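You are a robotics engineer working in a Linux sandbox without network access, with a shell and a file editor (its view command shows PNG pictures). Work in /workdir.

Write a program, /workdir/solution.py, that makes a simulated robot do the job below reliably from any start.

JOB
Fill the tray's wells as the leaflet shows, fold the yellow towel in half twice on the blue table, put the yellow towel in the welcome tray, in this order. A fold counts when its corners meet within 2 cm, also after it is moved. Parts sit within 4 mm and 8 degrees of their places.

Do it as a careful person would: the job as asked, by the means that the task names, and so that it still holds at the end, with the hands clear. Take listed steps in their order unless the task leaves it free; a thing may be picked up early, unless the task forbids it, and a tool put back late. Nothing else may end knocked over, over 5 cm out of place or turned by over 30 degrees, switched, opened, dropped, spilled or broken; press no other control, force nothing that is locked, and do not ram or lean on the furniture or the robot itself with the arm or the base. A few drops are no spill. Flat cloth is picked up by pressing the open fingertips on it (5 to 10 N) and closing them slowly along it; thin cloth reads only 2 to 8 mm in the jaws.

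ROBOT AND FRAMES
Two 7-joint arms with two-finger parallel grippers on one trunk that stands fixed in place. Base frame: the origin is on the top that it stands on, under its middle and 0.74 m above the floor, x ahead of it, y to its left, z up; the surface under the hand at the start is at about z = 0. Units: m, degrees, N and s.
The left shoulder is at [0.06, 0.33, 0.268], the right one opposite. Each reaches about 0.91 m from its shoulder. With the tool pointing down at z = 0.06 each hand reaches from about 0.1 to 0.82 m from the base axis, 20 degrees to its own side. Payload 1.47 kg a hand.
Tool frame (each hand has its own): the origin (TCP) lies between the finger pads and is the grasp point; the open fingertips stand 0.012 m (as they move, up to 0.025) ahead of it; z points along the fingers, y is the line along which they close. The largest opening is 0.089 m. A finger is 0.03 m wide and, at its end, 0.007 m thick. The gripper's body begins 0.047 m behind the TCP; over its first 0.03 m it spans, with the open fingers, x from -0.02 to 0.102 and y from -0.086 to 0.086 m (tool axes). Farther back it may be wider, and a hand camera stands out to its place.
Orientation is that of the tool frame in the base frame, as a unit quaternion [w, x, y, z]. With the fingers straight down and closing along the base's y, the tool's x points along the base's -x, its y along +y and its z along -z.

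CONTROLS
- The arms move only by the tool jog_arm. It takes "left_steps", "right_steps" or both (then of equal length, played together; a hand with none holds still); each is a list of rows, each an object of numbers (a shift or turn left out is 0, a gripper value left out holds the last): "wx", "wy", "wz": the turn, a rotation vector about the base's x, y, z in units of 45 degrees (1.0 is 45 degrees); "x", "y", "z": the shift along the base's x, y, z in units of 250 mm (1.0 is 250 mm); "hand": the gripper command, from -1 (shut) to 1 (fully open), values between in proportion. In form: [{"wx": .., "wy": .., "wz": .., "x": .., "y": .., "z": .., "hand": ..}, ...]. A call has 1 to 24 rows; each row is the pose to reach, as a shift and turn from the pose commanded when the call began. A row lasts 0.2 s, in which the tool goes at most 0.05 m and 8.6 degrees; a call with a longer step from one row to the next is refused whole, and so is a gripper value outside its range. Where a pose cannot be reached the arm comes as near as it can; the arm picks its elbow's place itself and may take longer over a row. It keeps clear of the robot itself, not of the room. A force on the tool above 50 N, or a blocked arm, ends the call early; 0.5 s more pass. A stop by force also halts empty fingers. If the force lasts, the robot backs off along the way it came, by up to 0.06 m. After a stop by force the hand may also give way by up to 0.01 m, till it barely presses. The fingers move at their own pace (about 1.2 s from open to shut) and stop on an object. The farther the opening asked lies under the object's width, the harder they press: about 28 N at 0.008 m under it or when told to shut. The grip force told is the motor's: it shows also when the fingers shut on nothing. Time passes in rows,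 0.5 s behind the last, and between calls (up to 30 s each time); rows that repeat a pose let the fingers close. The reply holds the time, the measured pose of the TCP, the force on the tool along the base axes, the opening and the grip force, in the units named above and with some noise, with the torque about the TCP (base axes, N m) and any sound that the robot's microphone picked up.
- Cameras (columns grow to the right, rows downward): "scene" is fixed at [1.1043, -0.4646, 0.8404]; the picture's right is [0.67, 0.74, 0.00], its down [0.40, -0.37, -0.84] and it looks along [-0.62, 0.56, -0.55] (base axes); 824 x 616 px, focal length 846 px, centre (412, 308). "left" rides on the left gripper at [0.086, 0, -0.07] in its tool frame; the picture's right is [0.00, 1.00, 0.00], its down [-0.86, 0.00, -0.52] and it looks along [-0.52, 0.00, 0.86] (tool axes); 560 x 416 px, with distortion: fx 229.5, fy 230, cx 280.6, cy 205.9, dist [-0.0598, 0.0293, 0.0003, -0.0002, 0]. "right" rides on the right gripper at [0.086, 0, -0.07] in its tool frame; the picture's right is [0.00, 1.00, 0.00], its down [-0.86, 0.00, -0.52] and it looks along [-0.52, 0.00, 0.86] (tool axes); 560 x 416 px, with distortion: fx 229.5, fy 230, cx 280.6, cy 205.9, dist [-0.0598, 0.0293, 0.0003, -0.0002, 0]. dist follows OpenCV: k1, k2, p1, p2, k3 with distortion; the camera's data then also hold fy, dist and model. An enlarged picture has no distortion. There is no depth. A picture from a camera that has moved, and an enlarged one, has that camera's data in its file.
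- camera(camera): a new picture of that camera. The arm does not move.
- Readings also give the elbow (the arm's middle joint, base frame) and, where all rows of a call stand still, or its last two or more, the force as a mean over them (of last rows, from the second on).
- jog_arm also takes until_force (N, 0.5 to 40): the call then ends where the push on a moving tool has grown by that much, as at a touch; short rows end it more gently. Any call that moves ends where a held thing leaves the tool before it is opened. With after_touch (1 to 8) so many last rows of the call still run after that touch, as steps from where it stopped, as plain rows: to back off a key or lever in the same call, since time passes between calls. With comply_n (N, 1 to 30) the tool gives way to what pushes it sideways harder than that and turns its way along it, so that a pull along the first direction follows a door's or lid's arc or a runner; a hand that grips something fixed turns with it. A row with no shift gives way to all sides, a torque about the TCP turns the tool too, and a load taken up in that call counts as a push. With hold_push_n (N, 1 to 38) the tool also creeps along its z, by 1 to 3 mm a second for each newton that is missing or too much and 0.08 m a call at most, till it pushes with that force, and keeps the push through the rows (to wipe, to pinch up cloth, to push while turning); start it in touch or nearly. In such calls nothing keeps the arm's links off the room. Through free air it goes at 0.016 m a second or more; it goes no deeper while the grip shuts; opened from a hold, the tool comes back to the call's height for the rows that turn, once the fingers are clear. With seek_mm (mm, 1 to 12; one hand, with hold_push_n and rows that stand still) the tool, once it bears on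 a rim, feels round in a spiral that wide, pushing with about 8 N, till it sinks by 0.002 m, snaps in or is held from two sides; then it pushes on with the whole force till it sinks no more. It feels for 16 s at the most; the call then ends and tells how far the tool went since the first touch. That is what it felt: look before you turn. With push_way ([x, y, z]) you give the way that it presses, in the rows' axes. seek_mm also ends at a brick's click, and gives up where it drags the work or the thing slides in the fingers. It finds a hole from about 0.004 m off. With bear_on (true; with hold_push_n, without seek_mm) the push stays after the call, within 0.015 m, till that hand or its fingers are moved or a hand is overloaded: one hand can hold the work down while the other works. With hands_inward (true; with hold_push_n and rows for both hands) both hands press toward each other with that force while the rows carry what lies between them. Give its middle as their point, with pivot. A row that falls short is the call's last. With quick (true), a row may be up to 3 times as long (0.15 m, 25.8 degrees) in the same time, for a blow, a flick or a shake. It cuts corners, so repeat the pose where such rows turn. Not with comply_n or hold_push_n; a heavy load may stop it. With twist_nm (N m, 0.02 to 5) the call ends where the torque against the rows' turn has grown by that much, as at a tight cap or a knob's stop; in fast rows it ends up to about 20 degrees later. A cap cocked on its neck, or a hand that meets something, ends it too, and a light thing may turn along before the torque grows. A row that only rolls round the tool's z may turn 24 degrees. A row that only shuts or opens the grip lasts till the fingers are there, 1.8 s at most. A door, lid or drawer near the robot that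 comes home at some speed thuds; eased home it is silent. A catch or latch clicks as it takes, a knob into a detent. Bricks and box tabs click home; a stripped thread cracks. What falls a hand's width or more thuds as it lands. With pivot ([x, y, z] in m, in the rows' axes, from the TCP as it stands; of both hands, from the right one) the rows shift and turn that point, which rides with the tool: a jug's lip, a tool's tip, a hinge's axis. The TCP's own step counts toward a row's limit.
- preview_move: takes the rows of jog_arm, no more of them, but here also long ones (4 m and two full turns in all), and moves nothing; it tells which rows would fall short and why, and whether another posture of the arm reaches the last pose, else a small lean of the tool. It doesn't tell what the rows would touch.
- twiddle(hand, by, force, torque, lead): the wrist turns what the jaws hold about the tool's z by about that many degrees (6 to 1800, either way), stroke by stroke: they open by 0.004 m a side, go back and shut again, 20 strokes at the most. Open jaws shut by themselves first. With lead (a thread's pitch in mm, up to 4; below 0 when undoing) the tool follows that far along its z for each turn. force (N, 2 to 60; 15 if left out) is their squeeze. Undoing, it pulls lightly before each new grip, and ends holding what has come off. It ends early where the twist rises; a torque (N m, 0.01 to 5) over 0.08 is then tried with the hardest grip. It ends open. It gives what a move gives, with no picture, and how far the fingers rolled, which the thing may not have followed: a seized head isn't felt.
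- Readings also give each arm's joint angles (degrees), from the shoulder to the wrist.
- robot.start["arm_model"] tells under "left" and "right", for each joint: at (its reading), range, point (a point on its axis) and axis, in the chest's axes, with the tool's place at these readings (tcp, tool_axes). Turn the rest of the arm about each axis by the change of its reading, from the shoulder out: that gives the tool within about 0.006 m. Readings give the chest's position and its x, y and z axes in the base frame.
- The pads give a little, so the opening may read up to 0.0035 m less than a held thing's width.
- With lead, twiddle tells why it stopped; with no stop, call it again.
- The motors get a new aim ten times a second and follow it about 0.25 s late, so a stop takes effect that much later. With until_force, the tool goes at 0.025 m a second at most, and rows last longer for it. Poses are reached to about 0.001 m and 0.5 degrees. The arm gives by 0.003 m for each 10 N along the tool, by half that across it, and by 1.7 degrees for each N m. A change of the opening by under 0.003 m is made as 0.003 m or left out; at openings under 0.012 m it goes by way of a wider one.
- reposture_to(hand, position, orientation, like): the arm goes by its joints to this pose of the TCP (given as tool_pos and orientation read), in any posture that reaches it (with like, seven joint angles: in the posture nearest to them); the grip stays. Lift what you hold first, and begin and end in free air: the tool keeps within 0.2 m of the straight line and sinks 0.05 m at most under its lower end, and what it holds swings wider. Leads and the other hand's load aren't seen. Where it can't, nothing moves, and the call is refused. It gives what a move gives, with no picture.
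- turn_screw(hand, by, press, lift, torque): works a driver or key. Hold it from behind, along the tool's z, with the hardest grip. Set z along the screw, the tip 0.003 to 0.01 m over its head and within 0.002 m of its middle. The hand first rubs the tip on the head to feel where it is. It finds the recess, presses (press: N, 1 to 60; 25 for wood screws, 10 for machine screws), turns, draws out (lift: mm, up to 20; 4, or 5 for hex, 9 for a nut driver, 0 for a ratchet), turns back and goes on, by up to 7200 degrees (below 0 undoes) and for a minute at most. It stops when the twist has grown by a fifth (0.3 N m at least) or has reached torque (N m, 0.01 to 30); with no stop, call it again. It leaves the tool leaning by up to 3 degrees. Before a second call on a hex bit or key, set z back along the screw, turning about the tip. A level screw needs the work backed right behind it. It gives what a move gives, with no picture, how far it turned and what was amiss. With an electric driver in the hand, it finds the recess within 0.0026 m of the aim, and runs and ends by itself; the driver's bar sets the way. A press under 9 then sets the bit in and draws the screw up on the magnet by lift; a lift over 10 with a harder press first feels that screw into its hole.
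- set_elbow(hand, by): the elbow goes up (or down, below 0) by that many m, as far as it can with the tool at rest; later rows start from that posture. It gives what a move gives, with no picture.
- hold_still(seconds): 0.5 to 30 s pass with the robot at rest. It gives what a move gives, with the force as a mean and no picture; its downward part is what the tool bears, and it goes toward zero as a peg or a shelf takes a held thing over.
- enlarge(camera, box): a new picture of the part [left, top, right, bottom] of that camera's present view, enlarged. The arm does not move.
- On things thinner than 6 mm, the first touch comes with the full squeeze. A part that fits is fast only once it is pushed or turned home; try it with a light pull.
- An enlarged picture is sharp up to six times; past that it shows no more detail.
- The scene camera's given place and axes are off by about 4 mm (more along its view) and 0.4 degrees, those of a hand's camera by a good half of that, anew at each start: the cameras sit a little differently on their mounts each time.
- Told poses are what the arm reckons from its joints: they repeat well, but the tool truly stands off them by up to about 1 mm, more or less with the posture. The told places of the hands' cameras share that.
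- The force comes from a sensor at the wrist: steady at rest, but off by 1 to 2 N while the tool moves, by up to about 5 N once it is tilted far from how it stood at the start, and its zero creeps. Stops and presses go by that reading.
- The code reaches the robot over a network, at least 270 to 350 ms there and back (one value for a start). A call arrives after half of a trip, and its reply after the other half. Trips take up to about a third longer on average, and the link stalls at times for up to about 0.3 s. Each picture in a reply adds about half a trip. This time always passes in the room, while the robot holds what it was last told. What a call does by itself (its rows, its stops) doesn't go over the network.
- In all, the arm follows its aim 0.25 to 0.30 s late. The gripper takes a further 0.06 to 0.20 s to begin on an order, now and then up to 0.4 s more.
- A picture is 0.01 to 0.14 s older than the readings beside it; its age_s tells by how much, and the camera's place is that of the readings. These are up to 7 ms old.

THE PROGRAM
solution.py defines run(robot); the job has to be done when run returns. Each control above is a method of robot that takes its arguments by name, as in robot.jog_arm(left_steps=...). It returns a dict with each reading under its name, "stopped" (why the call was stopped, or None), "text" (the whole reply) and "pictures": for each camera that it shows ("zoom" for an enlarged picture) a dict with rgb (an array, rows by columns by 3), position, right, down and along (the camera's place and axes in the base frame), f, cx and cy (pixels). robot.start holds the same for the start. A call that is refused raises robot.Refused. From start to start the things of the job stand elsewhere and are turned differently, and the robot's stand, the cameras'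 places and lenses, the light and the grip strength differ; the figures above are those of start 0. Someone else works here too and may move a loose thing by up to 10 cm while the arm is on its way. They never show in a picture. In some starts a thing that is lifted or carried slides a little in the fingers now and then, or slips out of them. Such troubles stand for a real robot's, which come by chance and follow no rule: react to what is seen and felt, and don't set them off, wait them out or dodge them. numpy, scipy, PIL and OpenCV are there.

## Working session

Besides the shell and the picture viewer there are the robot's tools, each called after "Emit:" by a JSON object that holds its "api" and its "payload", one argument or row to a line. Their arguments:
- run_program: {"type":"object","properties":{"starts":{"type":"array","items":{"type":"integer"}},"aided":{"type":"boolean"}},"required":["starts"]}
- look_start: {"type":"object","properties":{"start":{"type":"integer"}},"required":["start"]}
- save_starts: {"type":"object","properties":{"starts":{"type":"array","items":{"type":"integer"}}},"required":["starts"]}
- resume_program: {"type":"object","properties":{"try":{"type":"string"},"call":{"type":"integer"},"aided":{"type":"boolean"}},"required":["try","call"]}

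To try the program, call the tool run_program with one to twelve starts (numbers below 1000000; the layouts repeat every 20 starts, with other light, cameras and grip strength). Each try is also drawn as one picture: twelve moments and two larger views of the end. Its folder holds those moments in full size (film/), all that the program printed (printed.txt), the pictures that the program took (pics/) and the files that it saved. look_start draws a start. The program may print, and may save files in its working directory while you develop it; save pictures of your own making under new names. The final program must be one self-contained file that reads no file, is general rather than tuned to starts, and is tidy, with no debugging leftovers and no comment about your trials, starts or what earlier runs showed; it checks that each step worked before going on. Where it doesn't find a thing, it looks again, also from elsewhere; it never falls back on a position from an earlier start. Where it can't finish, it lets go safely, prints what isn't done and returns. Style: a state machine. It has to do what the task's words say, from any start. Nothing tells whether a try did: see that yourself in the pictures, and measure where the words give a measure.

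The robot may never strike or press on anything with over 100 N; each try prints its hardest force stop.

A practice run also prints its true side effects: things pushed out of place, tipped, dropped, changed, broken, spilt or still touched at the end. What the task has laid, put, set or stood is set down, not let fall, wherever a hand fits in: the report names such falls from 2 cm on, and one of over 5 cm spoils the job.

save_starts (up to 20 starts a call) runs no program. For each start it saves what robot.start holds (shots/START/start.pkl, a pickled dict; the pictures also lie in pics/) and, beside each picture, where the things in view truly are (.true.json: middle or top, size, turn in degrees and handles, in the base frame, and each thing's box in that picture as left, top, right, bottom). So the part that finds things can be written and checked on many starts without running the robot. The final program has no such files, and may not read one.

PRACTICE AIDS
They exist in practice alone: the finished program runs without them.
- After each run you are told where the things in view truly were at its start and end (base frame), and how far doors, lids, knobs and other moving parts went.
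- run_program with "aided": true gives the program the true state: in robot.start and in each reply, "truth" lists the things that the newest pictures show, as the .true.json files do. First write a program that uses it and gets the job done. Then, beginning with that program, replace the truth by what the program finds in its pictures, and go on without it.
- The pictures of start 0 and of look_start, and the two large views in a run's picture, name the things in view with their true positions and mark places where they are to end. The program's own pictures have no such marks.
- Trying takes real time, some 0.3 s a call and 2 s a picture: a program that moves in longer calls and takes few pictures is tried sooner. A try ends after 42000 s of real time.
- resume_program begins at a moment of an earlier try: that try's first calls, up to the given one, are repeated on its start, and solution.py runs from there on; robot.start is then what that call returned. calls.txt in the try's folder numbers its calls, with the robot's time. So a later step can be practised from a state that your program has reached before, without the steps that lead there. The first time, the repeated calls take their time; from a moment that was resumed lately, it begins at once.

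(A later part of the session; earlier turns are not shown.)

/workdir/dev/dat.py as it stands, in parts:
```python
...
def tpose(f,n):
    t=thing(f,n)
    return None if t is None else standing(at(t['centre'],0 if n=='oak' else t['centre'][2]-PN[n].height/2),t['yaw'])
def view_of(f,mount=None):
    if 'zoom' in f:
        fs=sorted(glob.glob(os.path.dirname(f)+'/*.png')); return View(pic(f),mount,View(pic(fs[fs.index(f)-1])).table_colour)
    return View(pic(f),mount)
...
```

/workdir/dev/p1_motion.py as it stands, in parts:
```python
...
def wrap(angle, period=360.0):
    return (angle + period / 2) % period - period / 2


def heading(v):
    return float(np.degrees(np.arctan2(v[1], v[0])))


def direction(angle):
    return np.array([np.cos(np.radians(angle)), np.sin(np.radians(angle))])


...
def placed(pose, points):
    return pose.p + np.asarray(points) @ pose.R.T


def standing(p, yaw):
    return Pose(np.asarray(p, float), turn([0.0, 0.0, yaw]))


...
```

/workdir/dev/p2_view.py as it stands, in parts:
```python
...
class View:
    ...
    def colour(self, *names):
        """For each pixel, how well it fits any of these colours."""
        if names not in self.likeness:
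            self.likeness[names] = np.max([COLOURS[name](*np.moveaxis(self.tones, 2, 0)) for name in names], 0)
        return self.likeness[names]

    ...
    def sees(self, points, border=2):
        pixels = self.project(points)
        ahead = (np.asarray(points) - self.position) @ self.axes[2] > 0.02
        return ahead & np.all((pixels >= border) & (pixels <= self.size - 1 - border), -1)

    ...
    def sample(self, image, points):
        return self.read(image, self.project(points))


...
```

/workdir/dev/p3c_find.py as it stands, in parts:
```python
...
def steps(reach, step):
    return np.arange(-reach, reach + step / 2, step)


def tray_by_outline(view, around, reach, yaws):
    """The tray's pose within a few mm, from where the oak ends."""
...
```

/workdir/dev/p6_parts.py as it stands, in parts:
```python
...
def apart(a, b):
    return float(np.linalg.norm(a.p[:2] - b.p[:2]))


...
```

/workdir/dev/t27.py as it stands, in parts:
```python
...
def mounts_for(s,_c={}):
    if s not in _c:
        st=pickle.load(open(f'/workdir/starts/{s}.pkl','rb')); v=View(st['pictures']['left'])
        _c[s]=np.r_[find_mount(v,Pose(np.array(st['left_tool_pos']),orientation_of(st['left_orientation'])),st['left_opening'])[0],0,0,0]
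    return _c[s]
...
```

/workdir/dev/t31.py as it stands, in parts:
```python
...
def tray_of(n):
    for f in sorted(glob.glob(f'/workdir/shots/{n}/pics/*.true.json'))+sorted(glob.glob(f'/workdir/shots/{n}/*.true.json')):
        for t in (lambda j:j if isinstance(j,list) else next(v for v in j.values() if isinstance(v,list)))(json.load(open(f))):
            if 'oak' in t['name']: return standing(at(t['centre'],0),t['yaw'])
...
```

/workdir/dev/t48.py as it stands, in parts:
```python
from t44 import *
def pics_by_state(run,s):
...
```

View /workdir/view/a.jpg

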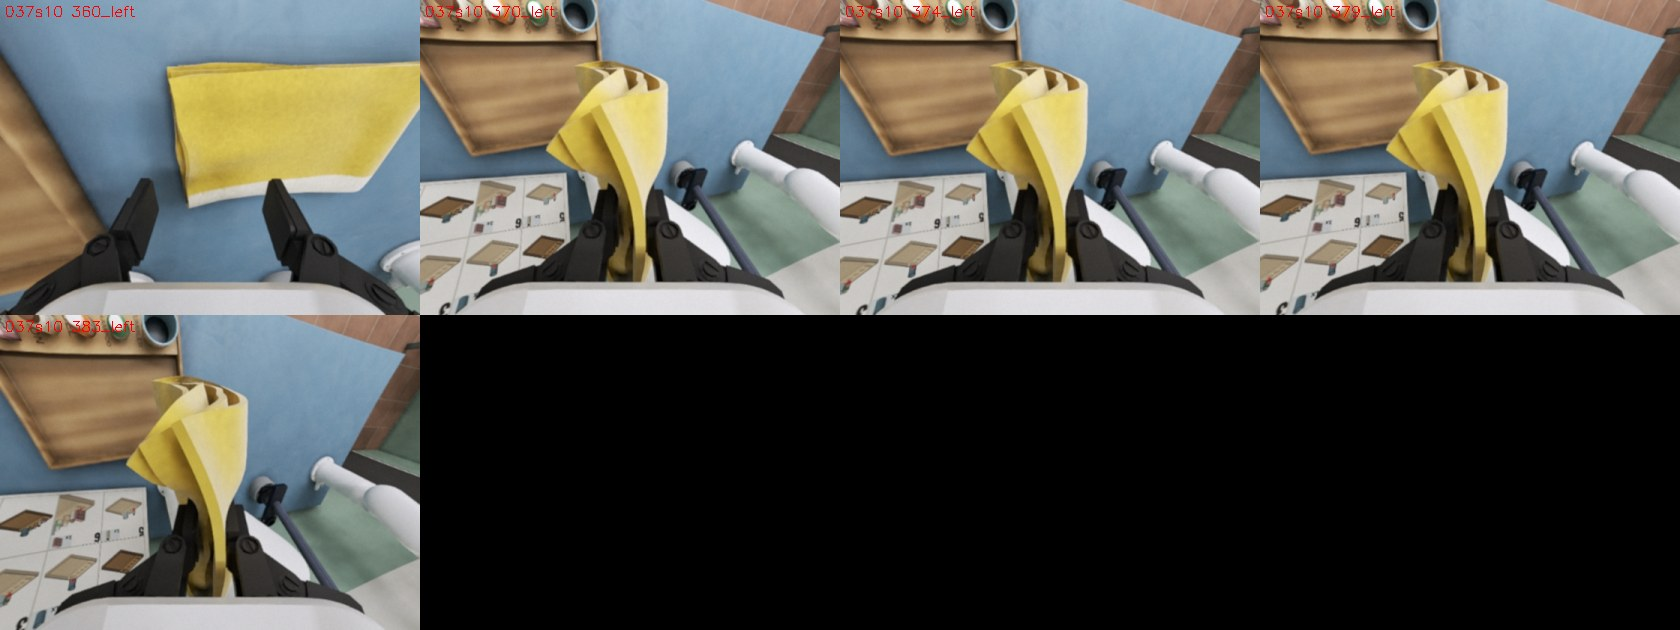

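```bash
cd /workdir/dev; cat > t49.py <<'E'
from t48 import *
rng=np.random.default_rng(1)
def vis(view,pose):
    along=np.linspace(-0.93,0.93,12); sq=np.array([way for t in along for way in ([1,t],[-1,t],[t,1],[t,-1])])
    P=placed(pose,np.hstack([sq*TRAY_HALF,np.full((len(sq),1),0.024)]))
    return (view.sees(P)*(1-view.sample(view.colour("black","yellow"),P))).reshape(12,4).mean(0)
for run,ss in (('037',(0,2,4,7,10,13)),('039',(13,))):
  for s in ss:
    for st,fs in pics_by_state(run,s):
        if st in('STOW','CHECK_STOWED'):
            for f in [f for f in fs if 'left' in f][(st=='STOW'):][:2]:
                v=view_of(f,mounts_for(s)); T=tpose(f,'oak') or tray_of(s); out=[]
                for k in range(4):
                    last=standing(T.p+at((k>0)*0.09*direction(rng.uniform(0,360)),0),heading(T.R[:,0])+(k>0)*rng.uniform(-10,10))
                    sc,p=tray_by_outline(v,last,(0.12,0.12),steps(24,3.0)); out.append(f"{sc:.2f}/{vis(v,p).mean():.2f} {1000*apart(p,T):.0f}mm {wrap(heading(p.R[:,0])-heading(T.R[:,0])):.0f}")
                print(s,st,os.path.basename(f),vis(v,T).round(1),' | '.join(out))
E
sed -i 's/^from t44 import \*$/from t44 import *\nfrom t31 import tray_of/' t48.py; python3 t49.py
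```

```text
0 STOW 422_left.png [0.8 0.7 0.8 0.1] 0.43/0.59 6mm 0 | 0.43/0.45 4mm -0 | 0.43/0.52 4mm -1 | 0.42/0.48 5mm -1
0 STOW 428_left.png [0.9 0.8 0.8 0.9] 0.49/0.82 3mm 1 | 0.48/0.77 3mm 1 | 0.49/0.78 2mm 1 | 0.50/0.80 3mm 1
0 CHECK_STOWED 436_left.png [0.9 1.  1.  0.6] 0.64/0.88 4mm 0 | 0.64/0.88 5mm -1 | 0.64/0.88 4mm -0 | 0.64/0.88 4mm -0
2 STOW 400_left.png [0.5 0.  0.7 0.6] 0.26/0.57 51mm -3 | 0.28/0.58 52mm -3 | 0.28/0.45 11mm -5 | 0.27/0.59 51mm -4
2 STOW 404_left.png [0.6 0.  0.5 0.6] 0.26/0.57 51mm -4 | 0.25/0.59 52mm -5 | 0.26/0.58 52mm -4 | 0.24/0.57 50mm -4
2 CHECK_STOWED 419_left.png [0.7 1.  0.9 1. ] 0.65/0.88 3mm 0 | 0.66/0.90 3mm -1 | 0.67/0.90 3mm -1 | 0.63/0.87 4mm 1
4 STOW 275_left.png [0.9 0.6 0.8 0.5] 0.49/0.71 0mm 0 | 0.50/0.71 1mm -0 | 0.49/0.70 2mm 0 | 0.49/0.70 2mm -0
4 STOW 281_left.png [1.  0.8 0.8 1. ] 0.51/0.88 9mm -1 | 0.50/0.89 9mm 0 | 0.51/0.88 7mm -2 | 0.50/0.89 9mm -1
4 CHECK_STOWED 285_left.png [1.  0.8 1.  1. ] 0.79/0.96 4mm -1 | 0.79/0.96 3mm -0 | 0.78/0.96 5mm -1 | 0.79/0.96 3mm -0
7 STOW 649_left.png [0.9 0.8 0.8 0.2] 0.51/0.67 3mm -1 | 0.53/0.67 2mm -2 | 0.52/0.66 5mm -1 | 0.51/0.66 5mm -0
7 STOW 655_left.png [1.  0.8 0.7 1. ] 0.49/0.87 9mm 0 | 0.49/0.87 10mm -1 | 0.49/0.89 12mm -1 | 0.49/0.85 12mm -2
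10 STOW 370_left.png [0.5 0.  0.6 0.6] 0.32/0.65 51mm 1 | 0.21/0.70 72mm -31 | 0.25/0.65 54mm -4 | 0.33/0.65 52mm 1
10 STOW 374_left.png [0.5 0.  0.6 0.5] 0.30/0.64 51mm 1 | 0.28/0.60 48mm -0 | 0.28/0.62 51mm -0 | 0.26/0.64 57mm -2
13 STOW 303_left.png [0.9 0.7 0.8 0.5] 0.53/0.73 3mm 0 | 0.54/0.74 3mm -1 | 0.53/0.72 4mm -0 | 0.53/0.73 4mm -1
13 STOW 310_left.png [0.9 0.8 0.8 0.9] 0.55/0.86 3mm 0 | 0.55/0.86 4mm -0 | 0.58/0.86 3mm 0 | 0.56/0.86 3mm 0
13 CHECK_STOWED 316_left.png [1.  0.6 1.  1. ] 0.78/0.90 4mm 0 | 0.78/0.90 4mm 0 | 0.79/0.90 5mm 0 | 0.78/0.91 5mm -1
13 STOW 322_left.png [1.  0.  0.3 0.5] 0.47/0.48 4mm 1 | 0.47/0.48 5mm 1 | 0.47/0.47 3mm 0 | 0.47/0.47 4mm 1
13 STOW 338_left.png [0.9 0.8 0.8 0.9] 0.49/0.80 4mm 0 | 0.48/0.87 6mm 0 | 0.49/0.80 3mm -0 | 0.50/0.86 2mm 1
```

```bash
cd /workdir/dev; sed -n 140,519p p6_parts.py
```

```text
            if view and self.see_tray(view, held()):
                return True
        return False

    def views_of_wells(self):
        """Pictures from over the row of wells, taken one by one as they are asked for."""
        row = placed(self.tray, [WELL_ROW, 0.0, 0.0])
        square = heading(self.tray.R[:, 0])
        yaws = sorted((square, square + 180.0), key=lambda yaw: abs(wrap(yaw - azimuth("left", row))))
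        for yaw in [yaws[0], yaws[0] + 50.0, yaws[1], yaws[0] - 50.0]:
            view = self.look_from("left", lookout(row[1], row[0], 0.23, yaw, 0.0))
            if view:
                yield view

    def inspect_wells(self, parts):
        """What each of these parts' wells shows, from up to three sides."""
        shown = dict.fromkeys(parts)
        for view in itertools.islice(self.views_of_wells(), 3):
            for part in parts:
                if shown[part] != "part":
                    shown[part] = well_shows(part, view, self.tray) or shown[part]
            if all(what == "part" for what in shown.values()):
                break
        return shown


# ----------------------------------------------------------------------------
# States: filling the wells
# ----------------------------------------------------------------------------

PART_SPOTS = spots_around((0.24, 0.0), (0.54, 0.92), 0.008)
TABLE_SPOTS = spots_around((0.18, 0.25), (0.66, 1.44), 0.008)
SEARCH_PLACES = [("left", lookout(0.1)), ("right", lookout(-0.15)), ("left", lookout(0.36)), ("left", PARKED["left"]),
                 ("left", lookout(0.72, 0.38, yaw=30.0)), ("right", lookout(-0.36)),
                 ("left", lookout(0.08, 0.28, yaw=-30.0, pitch=-25.0)), ("right", lookout(-0.08, 0.28, yaw=30.0, pitch=-25.0))]


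class PartStates:
    """The states that put the parts into their wells."""

    def __init__(self, body, scene):
        self.body, self.scene = body, scene
        self.carry = None        # the planned carry
        self.holding = False
        self.least_hang = 0.0    # how far the held part's foot was under the TCP when it was taken
        self.wanted = None       # the part to search for
        self.lost_at = {}        # where each part was last seen or held
        self.second_views = {}   # an earlier picture of each fallen part
        self.failed = []         # (hand, tool pose) of holds that did not work
        self.tries = Counter()

    def survey(self):
        body, scene = self.body, self.scene
        body.travel({"left": [PARKED["left"]], "right": [lookout(-0.12)]}, FULL_OPENING)
        over_tray, views = scene.look("left"), [scene.look("right")]
        body.travel({"left": [lookout(0.22)], "right": [PARKED["right"]]})
        views.append(scene.look("left"))
        scene.heap = Outline(views).pillars()
        for part in scene.empty():
            pose, merit = find_part(part, views, PART_SPOTS)
            if merit > SURE:
                scene.places[part] = pose
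        if not (scene.see_tray(over_tray) or scene.seek_tray()):
            raise GiveUp("the tray was not found")
        return State.CHOOSE

    def shunned(self, hand, tool):
        return any(hand == other and np.linalg.norm(tool.p - pose.p) < 0.02 and np.linalg.norm(turn_between(tool.R, pose.R)) < 25
                   for other, pose in self.failed)

    def plan(self, part, aside=False):
        scene = self.scene
        for heap, spare in ((True, AMPLE), (True, 0.0), (False, 0.0)):
            carry = plan_carry(self.body, part, scene.places[part], scene.tray, scene.pillars(part, heap), self.shunned, spare, aside)
            if carry:
                return carry
        return None

    def choose_part(self):
        """Plans the next carry: the leaflet's next part, or a neighbour that is in its way."""
        scene = self.scene
        if not scene.empty():
            return State.CHECK_WELLS
        part = scene.empty()[0]
        self.tries[part] += 1
        if self.tries[part] > 16:
            raise GiveUp(f"the {part.name} could not be put into its well")
        unseen = [other for other in scene.empty() if other not in scene.places and not self.tries[other, "search"]]
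        if part not in scene.places or unseen:
            self.wanted = unseen[0] if unseen else part
            return State.SEARCH
        self.carry = self.plan(part)
        for other in sorted(scene.places, key=lambda other: apart(scene.places[other], scene.places[part]))[1:3]:
            if self.carry is None and apart(scene.places[other], scene.places[part]) < 0.14:
                self.carry = self.plan(other, aside=True)
        if self.carry is None:
            self.failed = self.failed[len(self.failed) // 2 + 1:]
            return self.lose(part)
        return State.TAKE

    def lose(self, part):
        """Forgets where the part is."""
        if part in self.scene.places:
            self.lost_at[part] = self.scene.places.pop(part)
        self.second_views.pop(part, None)
        return State.CHOOSE

    def search_part(self):
        """Looks for a part, standing or fallen, from more and more places."""
        part, scene = self.wanted, self.scene
        self.tries[part, "search"] += 1
        near = self.lost_at.get(part, lookout(0.0))
        if apart(near, seat(part, scene.tray)) < 0.06 and scene.inspect_wells([part])[part] == "part":
            scene.seated.append(part)
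            return State.CHOOSE
        places = sorted(SEARCH_PLACES, key=lambda place: apart(place[1], near))
        if part in self.lost_at:
            hand = "left" if near.p[1] > 0.0 else "right"
            places.insert(0, (hand, Pose(at(near.p, 0.28), downward(azimuth(hand, near.p), -5.0))))
        doubtful = []
        for hand, pose in places:
            view = scene.look_from(hand, pose)
            if view is None:
                continue
            found, merit = find_part(part, [view], TABLE_SPOTS[np.linalg.norm(TABLE_SPOTS - at(pose.p, 0.0), axis=1) < 0.5], True)
            if merit > 1.4 * SURE and self.confirm(part, found, view):
                return State.CHOOSE
            if 0.5 * SURE < merit <= 1.4 * SURE:
                doubtful.append((merit, found, view))
        for _, found, view in sorted(doubtful, key=lambda entry: -entry[0])[:3]:
            if self.confirm(part, found, view):
                return State.CHOOSE
        if self.tries[part, "search"] > 1 and part is scene.empty()[0]:
            raise GiveUp(f"the {part.name} was not found")
        return State.CHOOSE

    def confirm(self, part, pose, first_view):
        """Takes a closer look at what may be the part. True if it is."""
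        scene, middle = self.scene, placed(pose, part.middle)
        hand = "left" if middle[1] > 0.0 else "right"
        outward = azimuth(hand, middle)
        for yaw, ahead in ((outward + 40.0, 0.04), (outward - 40.0, 0.04), (outward, 0.13)):
            view = scene.look_from(hand, Pose(at(middle[:2] + ahead * direction(yaw), 0.2), downward(yaw, -10.0)))
            if view:
                found, merit = find_part(part, [first_view, view], spots_around(middle, (0.1, 0.1), 0.006), True)
                if merit > SURE:
                    scene.places[part], self.second_views[part] = found, view
                return merit > SURE
        return False

    def come_over_part(self, tool):
        """Goes over the part, if possible in a posture that lasts for the whole carry."""
        carry = self.carry
        if carry.direct:
            try:
                return self.body.travel({carry.hand: carry_path(carry.hand, tool, compose(carry.goal, carry.hold))},
                                        open_for(carry.width))
            except OutOfReach:
                pass
        return self.body.travel({carry.hand: pick_path(tool)}, open_for(carry.width))

    def take_part(self):
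        body, scene = self.body, self.scene
        part, hand, hold, width = self.carry[:4]
        planned = scene.places[part]
        scene.park(OTHER[hand])
        self.failed.append((hand, compose(planned, hold)))
        self.come_over_part(compose(planned, hold))
        view = scene.look(hand)
        pose = scene.find_again(part, [view] if is_upright(planned) else [view, self.second_views.get(part, view)])
        if pose is None:
            self.failed.pop()
            return self.lose(part)
        scene.places[part] = pose
        tool = compose(pose, hold)
        crowded = scene.neighbours_moved(view, pose, part) and hand_room(tool, open_for(width), scene.pillars(part)) < 0.002
        if crowded or apart(pose, planned) > 0.015 or np.linalg.norm(turn_between(pose.R, planned.R)) > 20:
            self.failed.pop()
            return State.CHOOSE

        tool = raised(tool, max(0.0, 0.002 - tip_height(tool)))
        body.move({hand: raised(tool, CLEAR_HEIGHT - 0.015 - tip_height(tool))})
        if body.move({hand: tool}, until_force=6) and body.pose(hand).p[2] > tool.p[2] + 0.005:
            raise Setback(f"the fingers met something over the {part.name}")
        body.grip([hand], width - 0.006)
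        if not -0.0047 < body.opening(hand) - width < 0.004:
            raise Setback(f"the jaws did not close on the {part.name}")
        self.holding = True
        self.failed.pop()
        self.carry = self.carry._replace(hold=compose(inverse(pose), body.pose(hand)))
        self.least_hang = self.carry.hold.p[2]
        self.lose(part)
        body.jog({hand: line(tool, raised(tool, 0.03), 0.0075) + line(raised(tool, 0.03), over(tool, 0.0), 0.025)})
        self.check_grip()
        return State.SEAT if self.carry.into_well else State.SET_DOWN

    def still_holds(self):
        return self.holding and self.body.opening(self.carry.hand) > self.carry.width - 0.0052

    def check_grip(self):
        if not self.still_holds():
            raise Setback(f"the {self.carry.part.name} is no longer in the jaws")

    def held_pose(self):
        return compose(self.body.pose(self.carry.hand), inverse(self.carry.hold))

    def see_hold(self, felt=False):
        """A new picture from the carrying hand; it tells how the part now sits in the jaws."""
        part, hand = self.carry[:2]
        self.check_grip()
        view, tool = self.scene.look(hand), self.body.pose(hand)
        pose = part_in_hand(part, view, tool, self.carry.hold, felt)
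        if pose is not None:
            self.carry = self.carry._replace(hold=compose(inverse(pose), tool))
        return view

    def highest_foot(self):
        """How high the held part's foot can be at most, since it can only have slid down."""
        return self.body.pose(self.carry.hand).p[2] - self.least_hang

    def lower_part(self, goal, above):
        """Lowers the held part from this height over a pose till it touches."""
        hand, tool = self.carry.hand, compose(goal, self.carry.hold)
        try:
            self.body.move({hand: raised(tool, above)}, step=0.02)
            self.body.move({hand: raised(tool, -0.012)}, until_force=3)
        except OutOfReach:
            self.failed.append((hand, tool))
            raise
        self.check_grip()

    def let_go(self, spare):
        body, hand = self.body, self.carry.hand
        body.grip([hand], min(self.carry.width + spare, FULL_OPENING))
        self.holding = False
        tool = body.pose(hand)
        body.move({hand: over(tool, tip_height(tool))}, step=0.025)

    def other_well_goal(self):
        """A pose in the well for the part as it is held now, or None."""
        part, hand, hold, width = self.carry[:4]
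        goals = well_goals(part, self.scene.tray, hold, width, self.scene.pillars(part))
        return next((goal for goal in goals if not self.shunned(hand, compose(goal, hold))
                     and self.body.can_do(hand, set_path(compose(goal, hold)))), None)

    def come_over_well(self):
        """Takes the held part over its well, wherever the tray now is. False if that cannot be done."""
        body, scene = self.body, self.scene
        part, hand = self.carry[:2]
        planned_for, goal = scene.tray, self.carry.goal
        for _ in range(5):
            if goal is None or apart(scene.tray, planned_for) > 0.015:
                planned_for, goal = scene.tray, self.other_well_goal()
                if goal is None:
                    return False
            try:
                body.travel({hand: set_path(compose(goal, self.carry.hold))})
            except OutOfReach:
                self.failed.append((hand, compose(goal, self.carry.hold)))
                goal = None
                continue
            view = self.see_hold()
            if not (scene.see_tray(view, [(part, self.held_pose())]) or scene.seek_tray(lambda: [(part, self.held_pose())])):
                return False
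            if apart(scene.tray, planned_for) <= 0.015 and apart(self.held_pose(), goal) < 0.04:
                self.carry = self.carry._replace(goal=compose(scene.tray, compose(inverse(planned_for), goal)))
                return True
        return False

    def aim_at_well(self, spin, felt):
        """Where the held part has to go, from one picture of both it and its well; None if the well is not seen there."""
        scene, part = self.scene, self.carry.part
        view = self.see_hold(felt)
        in_the_way = [(part, self.held_pose()), *scene.in_wells()]
        tray, support = tray_by_wells(view, scene.tray, scene.empty()[:2], in_the_way, 0.003)
        if support < 0.45:
            return None
        scene.tray = levelled(tray)
        return compose(tray, spin)

    def seat_part(self):
        body, scene = self.body, self.scene
        part, hand = self.carry[:2]
        depth = WELL_TOP - TRAY_FLOOR
        if not self.come_over_well():
            return State.SET_DOWN
        goal, spin = self.carry.goal, compose(inverse(scene.tray), self.carry.goal)
        if hand_room(compose(goal, self.carry.hold), self.carry.width + 0.012, scene.pillars(part)) < -0.002:
            return State.SET_DOWN
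        body.move({hand: raised(compose(goal, self.carry.hold), depth + 0.015)}, step=0.025)
        on_rim = False
        for attempt in range(4):
            aim = self.aim_at_well(spin, felt=on_rim)
            if aim is None and self.tries[part, "well"] < 2:
                self.tries[part, "well"] += 1
                body.move({hand: over(body.pose(hand), self.held_pose().p[2])})
                return State.SEAT
            goal = aim or goal
            self.lower_part(goal, depth + 0.012)
            foot = self.held_pose().p[2]
            on_rim = -0.005 < self.highest_foot() - WELL_TOP < 0.02
            if on_rim:
                felt = raised(self.held_pose(), WELL_TOP - foot)
                self.carry = self.carry._replace(hold=compose(inverse(felt), body.pose(hand)))
                if attempt > 0:
                    body.call("jog_arm", **{hand + "_steps": [{"z": 0.0}] * 3}, hold_push_n=8, seek_mm=4, push_way=[0, 0, -1])
            elif TRAY_FLOOR + 0.004 < foot < WELL_TOP:
                body.move({hand: body.shifted(hand, (TRAY_FLOOR - foot - 0.004) * UP)}, until_force=7)
            foot = self.held_pose().p[2]
            if self.highest_foot() < WELL_TOP - 0.006 and foot < TRAY_FLOOR + 0.012:
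                self.check_grip()
                self.let_go(0.012)
                scene.seated.append(part)
                if well_shows(part, scene.look(hand), scene.tray) != "part":
                    self.verify([part])
                return State.CHOOSE
            body.move({hand: body.shifted(hand, (WELL_TOP + 0.015 - foot) * UP)}, step=0.02)
        body.move({hand: over(body.pose(hand), self.held_pose().p[2])})
        return State.SET_DOWN

    def verify(self, parts):
        """Parts that were felt to sink into their wells are searched for again if a well shows empty."""
        for part, shown in self.scene.inspect_wells(parts).items():
            if shown == "nothing":
                self.scene.seated.remove(part)
                self.lost_at[part] = seat(part, self.scene.tray)

    def set_part_down(self):
        """Stands the held part on a free place of the table."""
        body, scene = self.body, self.scene
        part, hand = self.carry[:2]
        goal = None if self.carry.into_well else self.carry.goal
        for _ in range(3):
            if goal is None:
                goals = table_goals(self.carry.hold, hand, scene.pillars(part))
                goal = next((goal for goal in goals if body.can_do(hand, set_path(compose(goal, self.carry.hold)))), None)
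                if goal is None:
                    raise Setback(f"there is no place to stand the {part.name}")
            body.travel({hand: set_path(compose(goal, self.carry.hold))})
            moved = scene.neighbours_moved(self.see_hold(), goal, part)
            if not moved or pillar_gaps(goal.p, scene.pillars(part)) > 0.06:
                break
            goal = None
        else:
            raise Setback(f"the place for the {part.name} is not free")
        self.lower_part(goal, 0.025)
        if self.held_pose().p[2] > 0.02:
            raise Setback(f"the {part.name} met something over the table")
        scene.places[part] = levelled(self.held_pose())
        self.let_go(SPARE_OPENING)
        return State.CHOOSE

    def check_wells(self):
        if not self.scene.seek_tray():
            raise GiveUp("the tray was not found again")
        self.verify(PARTS)
        return State.CHOOSE if self.scene.empty() else State.VIEW_TOWEL

    def recover(self):
        """After a setback: a part that is still held is stood on the table; else the hand lets go and rises."""
        body = self.body
        body.call("hold_still", seconds=0.5)
        if self.carry is None:
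            return State.CHOOSE if self.scene.tray else State.SURVEY
        part, hand = self.carry[:2]
        if self.still_holds():
            self.tries[part, "stuck"] += 1
            if self.tries[part, "stuck"] <= 3:
                body.move({hand: over(body.pose(hand), min(self.held_pose().p[2], CLEAR_HEIGHT))})
                self.carry = self.carry._replace(into_well=True)
                return State.SET_DOWN
            body.move({hand: body.shifted(hand, -self.held_pose().p[2] * UP)}, until_force=3)
        if self.holding:
            self.lost_at[part] = self.held_pose()
        if self.holding or tip_height(body.pose(hand)) < CLEAR_HEIGHT - 0.02:
            body.grip([hand], open_for(self.carry.width))
            self.holding = False
            body.move({hand: over(body.pose(hand), min(tip_height(body.pose(hand)), CLEAR_HEIGHT - 0.02))})
            self.lose(part)
        return State.CHOOSE
```

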